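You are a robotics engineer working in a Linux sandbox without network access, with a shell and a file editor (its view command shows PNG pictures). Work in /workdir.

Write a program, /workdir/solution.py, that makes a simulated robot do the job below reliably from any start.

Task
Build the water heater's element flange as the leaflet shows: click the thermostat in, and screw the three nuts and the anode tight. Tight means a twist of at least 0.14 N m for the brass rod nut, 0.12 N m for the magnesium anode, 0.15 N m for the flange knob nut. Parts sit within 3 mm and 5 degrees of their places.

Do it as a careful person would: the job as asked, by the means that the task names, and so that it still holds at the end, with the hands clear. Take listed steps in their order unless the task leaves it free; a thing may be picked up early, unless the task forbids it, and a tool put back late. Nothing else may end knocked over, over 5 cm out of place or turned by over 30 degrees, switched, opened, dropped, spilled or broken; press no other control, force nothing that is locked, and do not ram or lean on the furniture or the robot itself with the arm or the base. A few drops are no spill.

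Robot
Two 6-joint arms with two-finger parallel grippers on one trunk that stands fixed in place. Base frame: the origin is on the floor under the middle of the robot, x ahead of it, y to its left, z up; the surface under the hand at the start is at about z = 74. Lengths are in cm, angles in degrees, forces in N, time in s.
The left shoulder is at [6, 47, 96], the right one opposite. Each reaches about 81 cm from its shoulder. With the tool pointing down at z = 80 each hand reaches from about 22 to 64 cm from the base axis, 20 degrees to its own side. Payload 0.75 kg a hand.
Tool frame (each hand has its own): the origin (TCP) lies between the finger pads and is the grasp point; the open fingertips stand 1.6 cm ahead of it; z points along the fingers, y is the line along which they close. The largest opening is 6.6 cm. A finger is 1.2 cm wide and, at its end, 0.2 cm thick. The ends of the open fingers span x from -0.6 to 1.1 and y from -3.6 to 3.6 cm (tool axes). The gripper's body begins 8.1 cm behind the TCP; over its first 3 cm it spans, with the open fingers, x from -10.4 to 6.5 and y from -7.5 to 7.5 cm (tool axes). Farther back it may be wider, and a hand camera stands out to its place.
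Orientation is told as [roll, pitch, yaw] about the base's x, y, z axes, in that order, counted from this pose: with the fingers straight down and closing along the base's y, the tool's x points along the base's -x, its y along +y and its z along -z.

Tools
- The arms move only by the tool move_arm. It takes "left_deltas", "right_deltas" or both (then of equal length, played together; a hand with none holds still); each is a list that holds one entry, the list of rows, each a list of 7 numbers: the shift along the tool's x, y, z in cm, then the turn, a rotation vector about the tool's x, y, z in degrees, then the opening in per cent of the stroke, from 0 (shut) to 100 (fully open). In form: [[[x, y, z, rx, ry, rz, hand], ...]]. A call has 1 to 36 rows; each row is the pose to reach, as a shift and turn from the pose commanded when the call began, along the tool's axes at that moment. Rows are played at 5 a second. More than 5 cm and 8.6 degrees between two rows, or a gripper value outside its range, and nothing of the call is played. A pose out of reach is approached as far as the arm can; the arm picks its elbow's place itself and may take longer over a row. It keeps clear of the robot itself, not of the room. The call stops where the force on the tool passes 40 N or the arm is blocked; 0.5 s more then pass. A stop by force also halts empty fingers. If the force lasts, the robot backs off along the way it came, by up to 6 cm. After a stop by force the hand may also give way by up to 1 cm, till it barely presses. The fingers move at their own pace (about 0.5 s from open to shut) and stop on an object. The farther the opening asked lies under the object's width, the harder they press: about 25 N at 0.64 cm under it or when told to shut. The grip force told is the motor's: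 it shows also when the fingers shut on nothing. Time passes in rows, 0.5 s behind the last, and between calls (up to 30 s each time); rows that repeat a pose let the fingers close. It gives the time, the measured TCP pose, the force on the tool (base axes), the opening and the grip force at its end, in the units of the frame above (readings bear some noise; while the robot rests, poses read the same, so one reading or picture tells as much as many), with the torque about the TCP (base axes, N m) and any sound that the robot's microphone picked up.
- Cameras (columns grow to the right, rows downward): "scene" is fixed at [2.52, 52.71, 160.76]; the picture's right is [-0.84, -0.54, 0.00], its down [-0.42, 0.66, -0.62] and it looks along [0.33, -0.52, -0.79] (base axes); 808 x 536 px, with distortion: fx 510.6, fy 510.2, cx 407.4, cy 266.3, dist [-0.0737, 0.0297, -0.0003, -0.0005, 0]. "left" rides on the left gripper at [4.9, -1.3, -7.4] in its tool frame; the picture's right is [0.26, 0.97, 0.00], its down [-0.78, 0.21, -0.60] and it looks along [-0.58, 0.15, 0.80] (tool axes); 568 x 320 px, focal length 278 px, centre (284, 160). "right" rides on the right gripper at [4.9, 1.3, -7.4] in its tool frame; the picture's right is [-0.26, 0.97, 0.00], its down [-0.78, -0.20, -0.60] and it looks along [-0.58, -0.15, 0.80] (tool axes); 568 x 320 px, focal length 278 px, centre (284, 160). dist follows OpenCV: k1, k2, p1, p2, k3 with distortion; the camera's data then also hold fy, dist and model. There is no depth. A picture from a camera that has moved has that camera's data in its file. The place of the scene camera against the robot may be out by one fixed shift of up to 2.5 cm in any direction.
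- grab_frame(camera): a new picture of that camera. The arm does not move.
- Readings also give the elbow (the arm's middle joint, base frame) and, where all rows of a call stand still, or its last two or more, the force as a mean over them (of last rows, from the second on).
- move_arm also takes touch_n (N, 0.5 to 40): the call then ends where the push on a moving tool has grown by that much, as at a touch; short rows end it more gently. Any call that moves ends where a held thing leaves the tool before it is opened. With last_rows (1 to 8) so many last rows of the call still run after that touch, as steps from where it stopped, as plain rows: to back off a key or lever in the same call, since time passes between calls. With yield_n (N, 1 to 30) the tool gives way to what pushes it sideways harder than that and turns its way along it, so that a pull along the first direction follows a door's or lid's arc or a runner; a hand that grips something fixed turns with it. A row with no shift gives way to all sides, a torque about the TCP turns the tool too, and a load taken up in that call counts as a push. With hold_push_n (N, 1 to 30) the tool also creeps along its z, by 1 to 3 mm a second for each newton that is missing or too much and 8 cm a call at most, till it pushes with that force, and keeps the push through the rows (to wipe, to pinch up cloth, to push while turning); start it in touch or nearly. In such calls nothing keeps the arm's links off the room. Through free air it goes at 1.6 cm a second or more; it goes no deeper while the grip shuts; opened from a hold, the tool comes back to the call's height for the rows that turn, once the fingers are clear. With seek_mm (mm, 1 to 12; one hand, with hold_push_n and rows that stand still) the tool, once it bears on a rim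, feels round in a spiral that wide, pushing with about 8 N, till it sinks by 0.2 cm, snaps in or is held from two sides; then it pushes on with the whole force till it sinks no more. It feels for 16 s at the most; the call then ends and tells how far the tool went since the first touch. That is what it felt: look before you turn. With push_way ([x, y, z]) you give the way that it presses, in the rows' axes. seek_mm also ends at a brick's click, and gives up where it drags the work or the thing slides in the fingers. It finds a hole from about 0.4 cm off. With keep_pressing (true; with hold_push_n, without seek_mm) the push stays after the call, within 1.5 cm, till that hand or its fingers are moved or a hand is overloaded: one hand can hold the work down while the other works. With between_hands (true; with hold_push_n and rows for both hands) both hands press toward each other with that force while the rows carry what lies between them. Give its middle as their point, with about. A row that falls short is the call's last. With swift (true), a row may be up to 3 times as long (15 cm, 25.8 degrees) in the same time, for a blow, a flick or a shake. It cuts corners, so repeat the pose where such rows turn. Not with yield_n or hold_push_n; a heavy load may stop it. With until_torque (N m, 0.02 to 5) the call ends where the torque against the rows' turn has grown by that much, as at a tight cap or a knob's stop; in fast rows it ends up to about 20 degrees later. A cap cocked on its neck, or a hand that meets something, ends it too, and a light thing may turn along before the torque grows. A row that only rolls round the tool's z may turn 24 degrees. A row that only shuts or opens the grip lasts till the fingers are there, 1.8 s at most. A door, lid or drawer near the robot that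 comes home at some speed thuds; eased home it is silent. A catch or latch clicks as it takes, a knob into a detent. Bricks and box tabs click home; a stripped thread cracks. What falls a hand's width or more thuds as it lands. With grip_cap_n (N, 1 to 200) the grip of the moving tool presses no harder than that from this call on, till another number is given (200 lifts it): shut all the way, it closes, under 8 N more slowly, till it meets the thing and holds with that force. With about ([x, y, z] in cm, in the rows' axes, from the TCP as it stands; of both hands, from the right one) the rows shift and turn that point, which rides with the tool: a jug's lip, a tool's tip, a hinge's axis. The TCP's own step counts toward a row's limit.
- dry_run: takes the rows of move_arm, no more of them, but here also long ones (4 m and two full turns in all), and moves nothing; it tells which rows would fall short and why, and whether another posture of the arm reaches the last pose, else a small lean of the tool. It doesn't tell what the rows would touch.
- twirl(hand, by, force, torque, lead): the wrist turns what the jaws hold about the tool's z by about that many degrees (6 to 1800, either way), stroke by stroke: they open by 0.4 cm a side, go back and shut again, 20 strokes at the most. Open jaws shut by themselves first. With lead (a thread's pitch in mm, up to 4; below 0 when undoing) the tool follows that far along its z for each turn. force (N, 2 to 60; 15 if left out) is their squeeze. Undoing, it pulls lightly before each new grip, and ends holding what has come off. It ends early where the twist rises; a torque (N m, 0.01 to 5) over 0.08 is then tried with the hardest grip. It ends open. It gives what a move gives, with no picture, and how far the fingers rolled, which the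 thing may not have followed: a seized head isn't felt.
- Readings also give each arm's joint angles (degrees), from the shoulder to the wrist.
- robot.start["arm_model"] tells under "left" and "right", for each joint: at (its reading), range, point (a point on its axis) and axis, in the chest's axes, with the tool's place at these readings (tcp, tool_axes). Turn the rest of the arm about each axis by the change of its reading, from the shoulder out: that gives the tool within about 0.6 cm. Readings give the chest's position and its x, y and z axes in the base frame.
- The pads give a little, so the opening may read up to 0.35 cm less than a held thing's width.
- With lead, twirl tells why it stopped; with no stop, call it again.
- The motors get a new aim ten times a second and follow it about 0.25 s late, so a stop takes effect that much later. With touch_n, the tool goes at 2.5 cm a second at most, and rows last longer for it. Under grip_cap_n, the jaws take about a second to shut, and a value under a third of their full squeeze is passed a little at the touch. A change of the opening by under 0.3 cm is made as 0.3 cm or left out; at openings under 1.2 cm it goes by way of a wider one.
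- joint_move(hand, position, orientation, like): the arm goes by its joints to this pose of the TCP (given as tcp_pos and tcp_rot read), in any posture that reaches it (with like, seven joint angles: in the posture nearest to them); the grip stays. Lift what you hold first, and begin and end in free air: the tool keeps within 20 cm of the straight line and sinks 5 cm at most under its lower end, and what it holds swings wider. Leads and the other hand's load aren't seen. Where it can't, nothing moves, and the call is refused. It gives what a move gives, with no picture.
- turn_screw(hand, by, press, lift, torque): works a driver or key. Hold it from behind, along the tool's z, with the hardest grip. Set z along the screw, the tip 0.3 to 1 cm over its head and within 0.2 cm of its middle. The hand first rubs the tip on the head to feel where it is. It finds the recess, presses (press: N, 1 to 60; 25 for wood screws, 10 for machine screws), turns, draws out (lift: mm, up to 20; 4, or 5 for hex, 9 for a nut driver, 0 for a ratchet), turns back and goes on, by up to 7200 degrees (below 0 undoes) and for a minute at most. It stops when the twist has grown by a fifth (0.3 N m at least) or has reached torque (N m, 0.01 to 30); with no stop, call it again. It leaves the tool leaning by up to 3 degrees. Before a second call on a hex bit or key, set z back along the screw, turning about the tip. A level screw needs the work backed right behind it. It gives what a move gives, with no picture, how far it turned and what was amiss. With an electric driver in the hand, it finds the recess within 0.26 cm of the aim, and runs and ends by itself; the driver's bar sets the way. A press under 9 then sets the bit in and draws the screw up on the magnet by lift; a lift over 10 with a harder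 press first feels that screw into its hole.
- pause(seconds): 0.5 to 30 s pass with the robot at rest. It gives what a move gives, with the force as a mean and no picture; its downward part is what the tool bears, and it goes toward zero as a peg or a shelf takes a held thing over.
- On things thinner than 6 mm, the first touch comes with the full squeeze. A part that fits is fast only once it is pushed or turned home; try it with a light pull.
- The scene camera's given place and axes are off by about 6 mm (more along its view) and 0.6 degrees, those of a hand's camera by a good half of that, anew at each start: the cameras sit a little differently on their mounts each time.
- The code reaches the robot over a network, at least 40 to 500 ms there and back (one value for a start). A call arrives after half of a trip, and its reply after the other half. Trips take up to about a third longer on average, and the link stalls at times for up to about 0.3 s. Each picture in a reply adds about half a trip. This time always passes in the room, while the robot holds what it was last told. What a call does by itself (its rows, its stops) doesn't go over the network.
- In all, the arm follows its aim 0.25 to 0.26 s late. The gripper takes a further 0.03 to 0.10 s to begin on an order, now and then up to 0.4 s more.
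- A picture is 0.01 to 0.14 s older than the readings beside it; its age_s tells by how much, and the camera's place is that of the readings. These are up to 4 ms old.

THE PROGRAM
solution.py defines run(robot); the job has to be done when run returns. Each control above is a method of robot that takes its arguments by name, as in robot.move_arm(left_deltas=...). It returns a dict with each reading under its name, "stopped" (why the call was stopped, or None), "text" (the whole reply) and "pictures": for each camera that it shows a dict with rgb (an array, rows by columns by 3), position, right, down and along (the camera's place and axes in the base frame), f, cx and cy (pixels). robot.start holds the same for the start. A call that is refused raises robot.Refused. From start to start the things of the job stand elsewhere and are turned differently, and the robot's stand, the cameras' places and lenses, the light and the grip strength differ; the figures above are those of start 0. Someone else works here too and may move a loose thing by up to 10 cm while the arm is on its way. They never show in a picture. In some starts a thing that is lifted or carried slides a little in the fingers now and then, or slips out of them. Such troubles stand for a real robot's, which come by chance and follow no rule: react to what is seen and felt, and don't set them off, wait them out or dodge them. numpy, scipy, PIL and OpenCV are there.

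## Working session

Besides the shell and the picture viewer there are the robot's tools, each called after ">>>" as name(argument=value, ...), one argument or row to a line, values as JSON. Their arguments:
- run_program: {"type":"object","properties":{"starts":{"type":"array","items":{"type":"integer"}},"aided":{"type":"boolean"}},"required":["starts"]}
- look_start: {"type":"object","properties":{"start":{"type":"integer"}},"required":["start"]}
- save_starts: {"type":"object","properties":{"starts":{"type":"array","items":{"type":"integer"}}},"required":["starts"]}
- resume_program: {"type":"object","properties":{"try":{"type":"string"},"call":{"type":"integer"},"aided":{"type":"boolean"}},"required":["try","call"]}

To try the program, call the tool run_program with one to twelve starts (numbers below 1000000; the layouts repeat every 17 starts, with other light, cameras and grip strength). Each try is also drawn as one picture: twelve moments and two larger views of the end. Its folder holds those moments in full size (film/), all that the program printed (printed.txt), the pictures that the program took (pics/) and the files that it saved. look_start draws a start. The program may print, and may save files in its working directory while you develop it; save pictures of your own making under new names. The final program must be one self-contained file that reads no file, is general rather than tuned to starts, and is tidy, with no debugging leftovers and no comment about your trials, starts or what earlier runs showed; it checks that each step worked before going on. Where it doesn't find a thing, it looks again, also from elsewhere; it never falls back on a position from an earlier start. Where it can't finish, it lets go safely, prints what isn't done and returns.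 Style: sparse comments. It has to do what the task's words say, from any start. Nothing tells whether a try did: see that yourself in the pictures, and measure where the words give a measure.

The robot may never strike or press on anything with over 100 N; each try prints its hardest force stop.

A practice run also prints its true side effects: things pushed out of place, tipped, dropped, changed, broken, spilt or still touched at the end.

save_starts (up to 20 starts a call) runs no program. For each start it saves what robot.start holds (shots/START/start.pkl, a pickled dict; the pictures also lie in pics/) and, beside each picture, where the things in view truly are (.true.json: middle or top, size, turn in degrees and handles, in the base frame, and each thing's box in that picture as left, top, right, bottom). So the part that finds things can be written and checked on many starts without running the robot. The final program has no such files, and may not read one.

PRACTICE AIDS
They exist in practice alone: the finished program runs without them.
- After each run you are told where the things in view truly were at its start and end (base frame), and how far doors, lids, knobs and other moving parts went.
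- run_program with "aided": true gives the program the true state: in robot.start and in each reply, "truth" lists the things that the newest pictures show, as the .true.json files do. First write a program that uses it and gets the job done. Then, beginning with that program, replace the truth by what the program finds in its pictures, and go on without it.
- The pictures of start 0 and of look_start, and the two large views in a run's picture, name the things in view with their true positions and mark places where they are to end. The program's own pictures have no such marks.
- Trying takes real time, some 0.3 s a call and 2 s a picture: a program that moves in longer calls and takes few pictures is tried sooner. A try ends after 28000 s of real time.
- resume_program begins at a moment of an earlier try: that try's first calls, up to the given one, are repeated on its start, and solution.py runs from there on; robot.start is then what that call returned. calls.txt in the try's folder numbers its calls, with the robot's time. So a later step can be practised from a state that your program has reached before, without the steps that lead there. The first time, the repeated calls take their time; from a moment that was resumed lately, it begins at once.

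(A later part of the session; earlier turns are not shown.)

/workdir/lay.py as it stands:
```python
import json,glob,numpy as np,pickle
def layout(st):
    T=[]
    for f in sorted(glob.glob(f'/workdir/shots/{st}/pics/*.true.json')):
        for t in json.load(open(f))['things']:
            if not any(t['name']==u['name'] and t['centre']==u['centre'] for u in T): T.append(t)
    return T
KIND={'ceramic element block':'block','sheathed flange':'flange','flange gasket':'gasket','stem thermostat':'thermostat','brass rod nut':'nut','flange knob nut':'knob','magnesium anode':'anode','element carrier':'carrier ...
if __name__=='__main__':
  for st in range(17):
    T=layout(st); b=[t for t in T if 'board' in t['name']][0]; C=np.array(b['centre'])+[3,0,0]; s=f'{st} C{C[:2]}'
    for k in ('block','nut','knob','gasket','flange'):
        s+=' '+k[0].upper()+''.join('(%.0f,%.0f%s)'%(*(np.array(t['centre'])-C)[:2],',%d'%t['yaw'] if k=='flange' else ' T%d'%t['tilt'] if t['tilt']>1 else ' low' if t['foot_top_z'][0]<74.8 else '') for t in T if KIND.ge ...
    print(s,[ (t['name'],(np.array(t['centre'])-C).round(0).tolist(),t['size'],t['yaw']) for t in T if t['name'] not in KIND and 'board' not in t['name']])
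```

View /workdir/tmp/a.png

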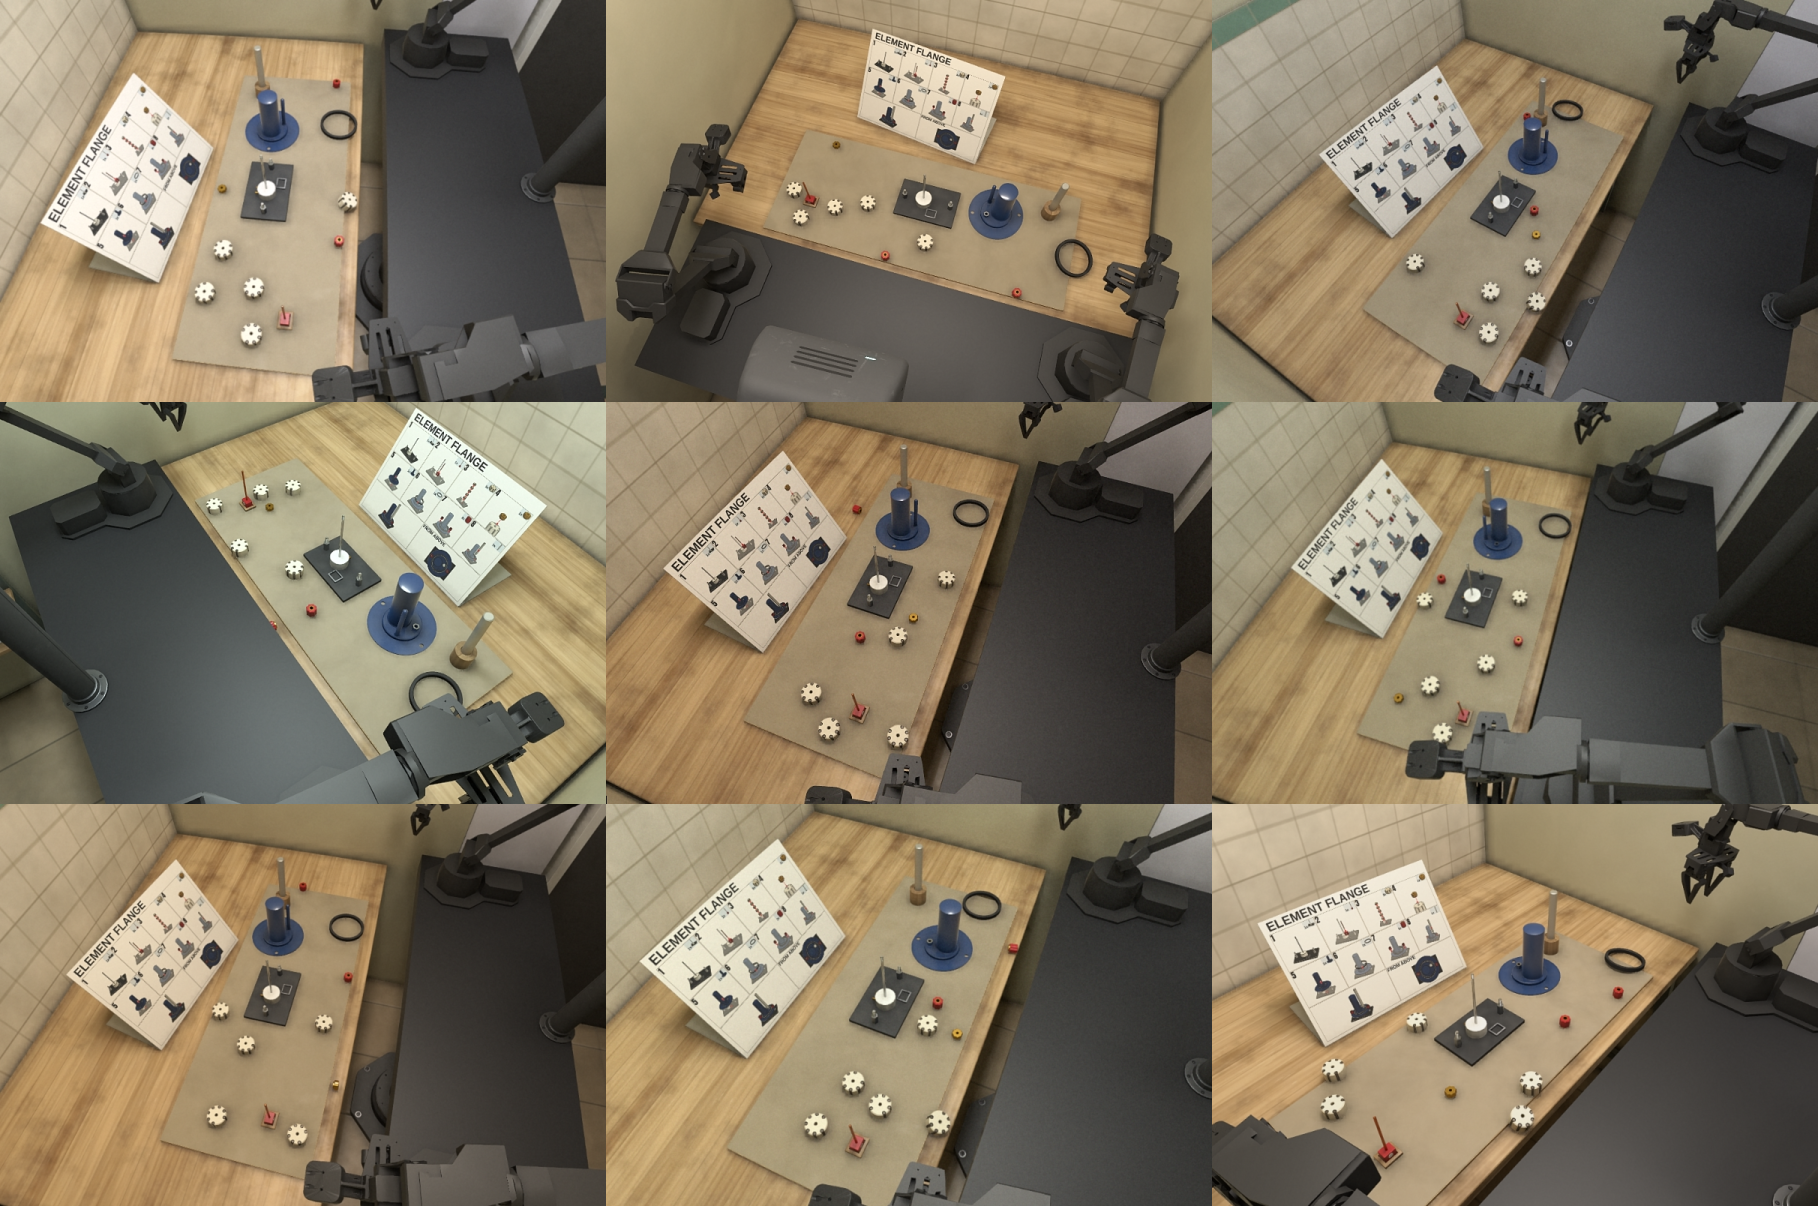

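View /workdir/tmp/b.png

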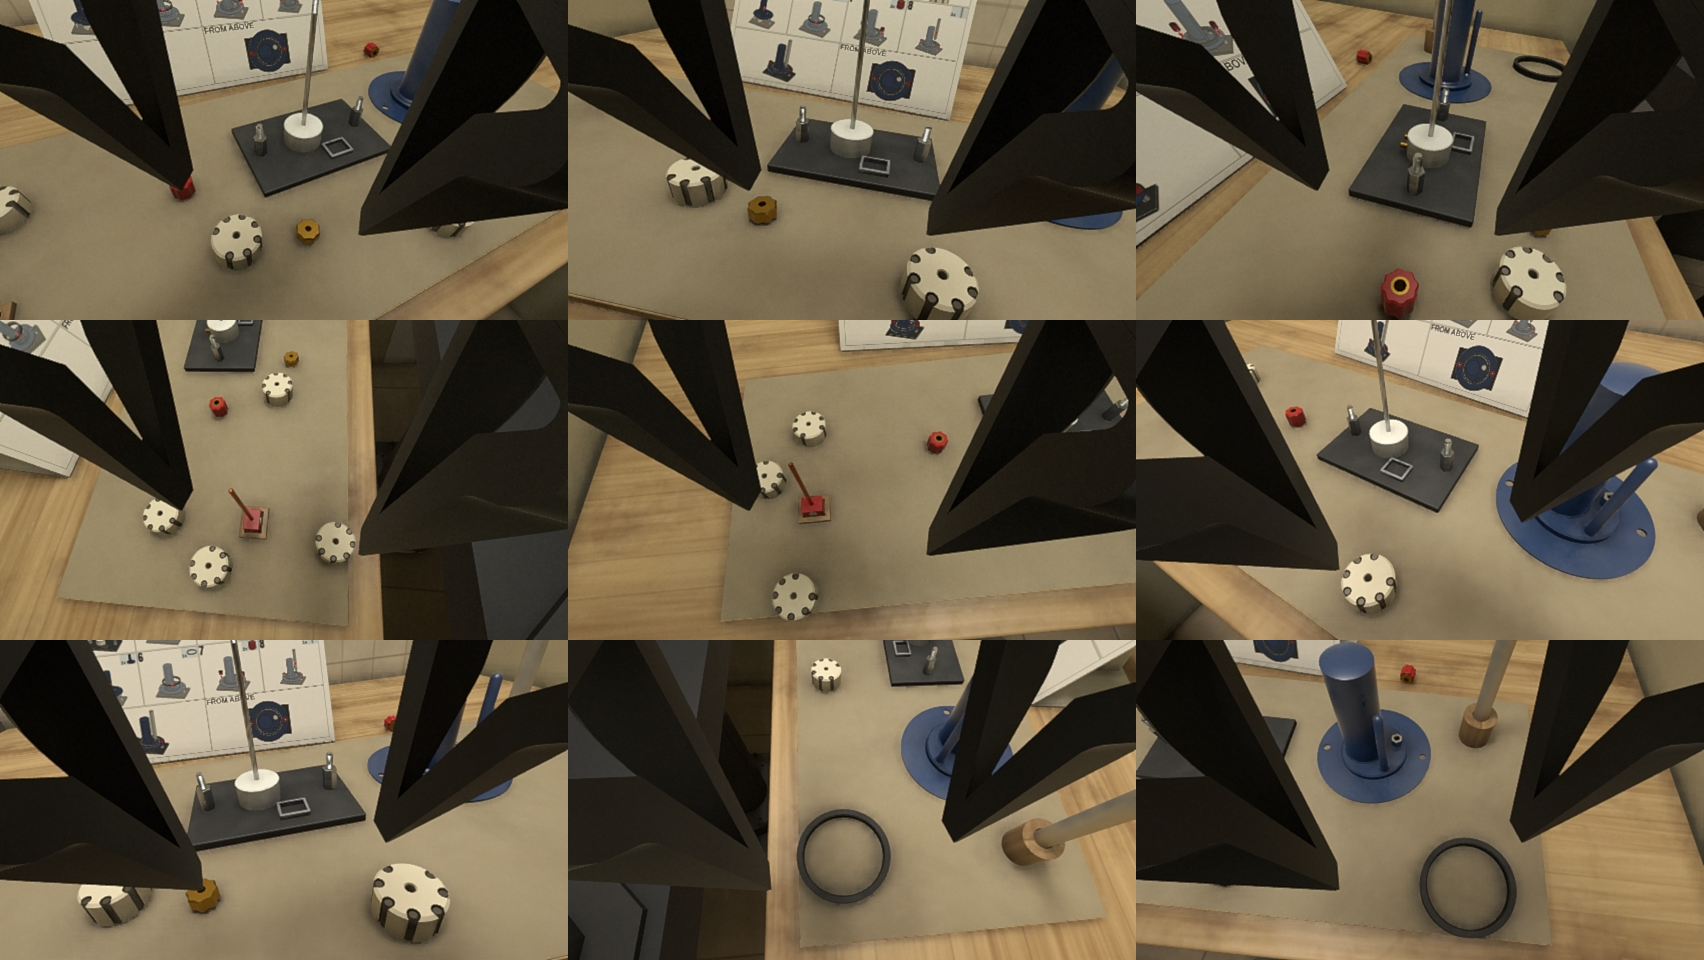

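```bash
cd /workdir && ls runs/004_start6/ | head -80; ls runs/026_start13 | head -70; grep -h "knob\|nut" -A0 shots/6/pics/*.true.json | head; python - <<'E'
import lay
for st in (6,8,11,14):
    for t in lay.layout(st):
        if t['tilt']>30: print(st,t)
E
```

```text
an0.pkl
an0.png
blk0.pkl
blk0.png
blk1.pkl
blk1.png
calls.txt
car0.pkl
car0.png
car1.pkl
car1.png
car2.pkl
car2.png
car3.pkl
car3.png
car4.pkl
car4.png
car5.pkl
car5.png
film
film.png
fl0.pkl
fl0.png
fl1.pkl
fl1.png
fl2.pkl
fl2.png
fl3.pkl
fl3.png
ga0.pkl
ga0.png
kn0.pkl
kn0.png
kn1.pkl
kn1.png
nut0.pkl
nut0.png
nut1.pkl
nut1.png
pics
printed.txt
solution.py
th0.pkl
th0.png
th1.pkl
th1.png
th2.pkl
th2.png
calls.txt
film
film.png
log.pkl
o000_pre.jpg
o001_held.jpg
o002_over.jpg
o003_over.jpg
o004_align.jpg
o005_align.jpg
o006_align.jpg
o007_align.jpg
o008_align.jpg
o009_align.jpg
o010_align.jpg
o011_align.jpg
o012_check.jpg
o013_check.jpg
o014_stage.jpg
o015_stage.jpg
o016_stage.jpg
o017_stage.jpg
o018_stage.jpg
o019_stage.jpg
o020_stage.jpg
o021_stage.jpg
o022_check.jpg
o023_check.jpg
o024_flange.jpg
o025_flange.jpg
o026_pre.jpg
o027_held.jpg
o028_over.jpg
o029_over.jpg
o030_align.jpg
o031_align.jpg
o032_check.jpg
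o033_check.jpg
o034_turns.jpg
o035_turns.jpg
o036_turns.jpg
o037_turns.jpg
o038_turns.jpg
o039_turns.jpg
o040_turns.jpg
o041_turns.jpg
o042_turns.jpg
o043_turns.jpg
pics
printed.txt
solution.py
{"time_s": 0.0, "things": [{"name": "ceramic element block", "centre": [24.4, 22.1, 76.2], "size": [4.6, 4.6, 2.6], "yaw": 90.0, "tilt": 0, "foot_top_z": [74.9, 77.5]}, {"name": "ceramic element block", "centre": [25.9, 40.1, 76.2], "size": [4.6, 4.6, 2.6], "yaw": 65.0, "tilt": 0, "foot_top_z": [74.9, 77.5]}, {"name": "ceramic element block", "centre": [32.6, 7.9, 76.2], "size": [4.6, 4.6, 2.6], "yaw": -170.0, "tilt": 0, "foot_top_z": [74.9, 77.5]}, {"name": "ceramic element block", "centre": [48.8, 34.4, 76.2], "size": [4.6, 4.6, 2.6], "yaw": 88.0, "tilt": 0, "foot_top_z": [74.9, 77.5], "box": [344, 135, 370, 174]}, {"name": "ceramic element block", "centre": [39.9, 37.9, 76.2], "size": [4.6, 4.6, 2.6], "yaw": 73.0, "tilt": 0, "foot_top_z": [74.9, 77.5], "box": [400, 73, 450, 119]}, {"name": "sheathed flange", "centre": [45.5, -19.0, 82.7], "size": [16.3, 16.3, 15.6], "yaw": -90.0, "tilt": 0, "foot_top_z": [74.9, 90.4]}, {"name": "flange gasket", "centre": [39.6, -37.0, 75.5], "size": [11.2, 11.2, 1.2], "yaw": 143.0, "tilt": 0, "foot_top_z": [74.9, 76.1]}, {"name": "stem thermostat", "centre": [34.5, 36.5, 81.1], "size": [2.6, 2.0, 12.5], "yaw": -90.0, "tilt": 0, "foot_top_z": [74.9, 87.4], "box": [420, 29, 525, 82]}, {"name": "brass rod nut", "centre": [39.1, 31.6, 75.6], "size": [2.5, 2.5, 1.4], "yaw": 173.0, "tilt": 0, "foot_top_z": [74.9, 76.3], "box": [363, 63, 388, 87]}, {"name": "flange knob nut", "centre": [19.3, -2.8, 75.2], "size": [2.6, 2.6, 2.4], "yaw": -92.0, "tilt": 90, "foot_top_z": [73.5, 76.9]}, {"name": "flange knob nut", "centre": [29.4, -4.7, 76.1], "size": [2.6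, 2.6, 2.4], "yaw": 131.0, "tilt": 0, "foot_top_z": [74.9, 77.3]}, {"name": "magnesium anode", "centre": [50.5, -33.5, 84.2], "size": [2.1, 2.1, 18.5], "yaw": -90.0, "tilt": 0, "foot_top_z": [74.9, 93.4]}, {"name": "element carrier", "centre": [43.5, 2.5, 83.8], "size": [18.0, 12.0, 17.9], "yaw": -90.0, "tilt": 0, "foot_top_z": [74.9, 92.7], "box": [0, 0, 189, 118]}, {"name": "heater flange work board", "centre": [40.5, 2.5, 76.7], "size": [90.0, 36.0, 5.4], "yaw": -90.0, "tilt": 0, "foot_top_z": [74.0, 79.4], "box": [0, 0, 564, 209]}, {"name": "element flange leaflet", "centre": [70.9, -2.0, 87.3], "size": [42.0, 19.3, 26.5], "yaw": -92.0, "tilt": 0, "foot_top_z": [74.0, 100.5], "box": [0, 181, 231, 320]}]}
--
{"time_s": 0.0, "things": [{"name": "ceramic element block", "centre": [24.4, 22.1, 76.2], "size": [4.6, 4.6, 2.6], "yaw": 90.0, "tilt": 0, "foot_top_z": [74.9, 77.5]}, {"name": "ceramic element block", "centre": [25.9, 40.1, 76.2], "size": [4.6, 4.6, 2.6], "yaw": 65.0, "tilt": 0, "foot_top_z": [74.9, 77.5]}, {"name": "ceramic element block", "centre": [32.6, 7.9, 76.2], "size": [4.6, 4.6, 2.6], "yaw": -170.0, "tilt": 0, "foot_top_z": [74.9, 77.5], "box": [399, 0, 445, 36]}, {"name": "ceramic element block", "centre": [48.8, 34.4, 76.2], "size": [4.6, 4.6, 2.6], "yaw": 88.0, "tilt": 0, "foot_top_z": [74.9, 77.5]}, {"name": "ceramic element block", "centre": [39.9, 37.9, 76.2], "size": [4.6, 4.6, 2.6], "yaw": 73.0, "tilt": 0, "foot_top_z": [74.9, 77.5]}, {"name": "sheathed flange", "centre": [45.5, -19.0, 82.7], "size": [16.3, 16.3, 15.6], "yaw": -90.0, "tilt": 0, "foot_top_z": [74.9, 90.4], "box": [200, 90, 297, 213]}, {"name": "flange gasket", "centre": [39.6, -37.0, 75.5], "size": [11.2, 11.2, 1.2], "yaw": 143.0, "tilt": 0, "foot_top_z": [74.9, 76.1], "box": [97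, 96, 170, 157]}, {"name": "stem thermostat", "centre": [34.5, 36.5, 81.1], "size": [2.6, 2.0, 12.5], "yaw": -90.0, "tilt": 0, "foot_top_z": [74.9, 87.4]}, {"name": "brass rod nut", "centre": [39.1, 31.6, 75.6], "size": [2.5, 2.5, 1.4], "yaw": 173.0, "tilt": 0, "foot_top_z": [74.9, 76.3]}, {"name": "flange knob nut", "centre": [19.3, -2.8, 75.2], "size": [2.6, 2.6, 2.4], "yaw": -92.0, "tilt": 90, "foot_top_z": [73.5, 76.9]}, {"name": "flange knob nut", "centre": [29.4, -4.7, 76.1], "size": [2.6, 2.6, 2.4], "yaw": 131.0, "tilt": 0, "foot_top_z": [74.9, 77.3], "box": [306, 0, 328, 25]}, {"name": "magnesium anode", "centre": [50.5, -33.5, 84.2], "size": [2.1, 2.1, 18.5], "yaw": -90.0, "tilt": 0, "foot_top_z": [74.9, 93.4]}, {"name": "element carrier", "centre": [43.5, 2.5, 83.8], "size": [18.0, 12.0, 17.9], "yaw": -90.0, "tilt": 0, "foot_top_z": [74.9, 92.7], "box": [313, 46, 447, 145]}, {"name": "heater flange work board", "centre": [40.5, 2.5, 76.7], "size": [90.0, 36.0, 5.4], "yaw": -90.0, "tilt": 0, "foot_top_z": [74.0, 79.4], "box": [34, 0, 568, 203]}, {"name": "element flange leaflet", "centre": [70.9, -2.0, 87.3], "size": [42.0, 19.3, 26.5], "yaw": -92.0, "tilt": 0, "foot_top_z": [74.0, 100.5], "box": [255, 178, 499, 320]}]}
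--
{"time_s": 0.0, "things": [{"name": "ceramic element block", "centre": [24.4, 22.1, 76.2], "size": [4.6, 4.6, 2.6], "yaw": 90.0, "tilt": 0, "foot_top_z": [74.9, 77.5], "box": [277, 296, 303, 319]}, {"name": "ceramic element block", "centre": [25.9, 40.1, 76.2], "size": [4.6, 4.6, 2.6], "yaw": 65.0, "tilt": 0, "foot_top_z": [74.9, 77.5], "box": [188, 296, 214, 320]}, {"name": "ceramic element block", "centre": [32.6, 7.9, 76.2], "size": [4.6, 4.6, 2.6], "yaw": -170.0, "tilt": 0, "foot_top_z": [74.9, 77.5], "box": [346, 249, 369, 273]}, {"name": "ceramic element block", "centre": [48.8, 34.4, 76.2], "size": [4.6, 4.6, 2.6], "yaw": 88.0, "tilt": 0, "foot_top_z": [74.9, 77.5]}, {"name": "ceramic element block", "centre": [39.9, 37.9, 76.2], "size": [4.6, 4.6, 2.6], "yaw": 73.0, "tilt": 0, "foot_top_z": [74.9, 77.5], "box": [213, 240, 223, 251]}, {"name": "sheathed flange", "centre": [45.5, -19.0, 82.7], "size": [16.3, 16.3, 15.6], "yaw": -90.0, "tilt": 0, "foot_top_z": [74.9, 90.4], "box": [454, 150, 522, 217]}, {"name": "flange gasket", "centre": [39.6, -37.0, 75.5], "size": [11.2, 11.2, 1.2], "yaw": 143.0, "tilt": 0, "foot_top_z": [74.9, 76.1], "box": [545, 181, 600, 235]}, {"name": "stem thermostat", "centre": [34.5, 36.5, 81.1], "size": [2.6, 2.0, 12.5], "yaw": -90.0, "tilt": 0, "foot_top_z": [74.9, 87.4], "box": [193, 255, 225, 270]}, {"name": "brass rod nut", "centre": [39.1, 31.6, 75.6], "size": [2.5, 2.5, 1.4], "yaw": 173.0, "tilt": 0, "foot_top_z": [74.9, 76.3], "box": [234, 234, 247, 247]}, {"name": "flange knob nut", "centre": [19.3, -2.8, 75.2], "size": [2.6, 2.6, 2.4], "yaw": -92.0, "tilt": 90, "foot_top_z": [73.5, 76.9], "box": [411, 316, 423, 329]}, {"name": "flange knob nut", "centre": [29.4, -4.7, 76.1], "size": [2.6, 2.6, 2.4], "yaw": 131.0, "tilt": 0, "foot_top_z":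 [74.9, 77.3], "box": [415, 264, 428, 278]}, {"name": "magnesium anode", "centre": [50.5, -33.5, 84.2], "size": [2.1, 2.1, 18.5], "yaw": -90.0, "tilt": 0, "foot_top_z": [74.9, 93.4], "box": [548, 119, 581, 158]}, {"name": "element carrier", "centre": [43.5, 2.5, 83.8], "size": [18.0, 12.0, 17.9], "yaw": -90.0, "tilt": 0, "foot_top_z": [74.9, 92.7], "box": [334, 175, 424, 239]}, {"name": "heater flange work board", "centre": [40.5, 2.5, 76.7], "size": [90.0, 36.0, 5.4], "yaw": -90.0, "tilt": 0, "foot_top_z": [74.0, 79.4], "box": [165, 121, 606, 329]}, {"name": "element flange leaflet", "centre": [70.9, -2.0, 87.3], "size": [42.0, 19.3, 26.5], "yaw": -92.0, "tilt": 0, "foot_top_z": [74.0, 100.5], "box": [257, -11, 505, 132]}]}
6 {'name': 'flange knob nut', 'centre': [19.3, -2.8, 75.2], 'size': [2.6, 2.6, 2.4], 'yaw': -92.0, 'tilt': 90, 'foot_top_z': [73.5, 76.9]}
8 {'name': 'flange knob nut', 'centre': [67.0, -27.0, 75.2], 'size': [2.6, 2.6, 2.4], 'yaw': -97.0, 'tilt': 90, 'foot_top_z': [73.5, 76.9]}
11 {'name': 'brass rod nut', 'centre': [31.0, 24.5, 75.2], 'size': [2.5, 2.5, 1.4], 'yaw': 97.0, 'tilt': 90, 'foot_top_z': [73.5, 76.8], 'box': [352, 14, 374, 31]}
14 {'name': 'flange knob nut', 'centre': [24.9, -26.0, 75.2], 'size': [2.6, 2.6, 2.4], 'yaw': 104.0, 'tilt': 90, 'foot_top_z': [73.5, 76.9]}
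```

```bash
cd /workdir && cat > an22.py <<'E'
import cv2,numpy as np
def crop(f,c,r=70,s=3,flip=True):
    im=cv2.imread(f); 
    hsv=cv2.cvtColor(im,cv2.COLOR_BGR2HSV)
    return im
fs=['runs/004_start6/%s.png'%n for n in ('kn0','kn1','nut0','nut1')]
ims=[cv2.resize(cv2.imread(f)[::-1,::-1],None,fx=1.4,fy=1.4,interpolation=cv2.INTER_CUBIC) for f in fs]
a=np.vstack([np.hstack(ims[:2]),np.hstack(ims[2:])])
cv2.imwrite('tmp/a.png',a)
E
python an22.py; python - <<'E'
import cv2,glob,numpy as np
fs=['/workdir/runs/026_start13/o029_over.jpg','/workdir/runs/026_start13/o028_over.jpg']+sorted(glob.glob('/workdir/runs/026_start7/o00[23]*.jpg'))
ims=[cv2.imread(f)[150:560,300:900] for f in fs]
cv2.imwrite('/workdir/tmp/b.png',np.vstack([np.hstack(ims[:2]),np.hstack(ims[2:4])]))
E
```

```text
(no output)
```

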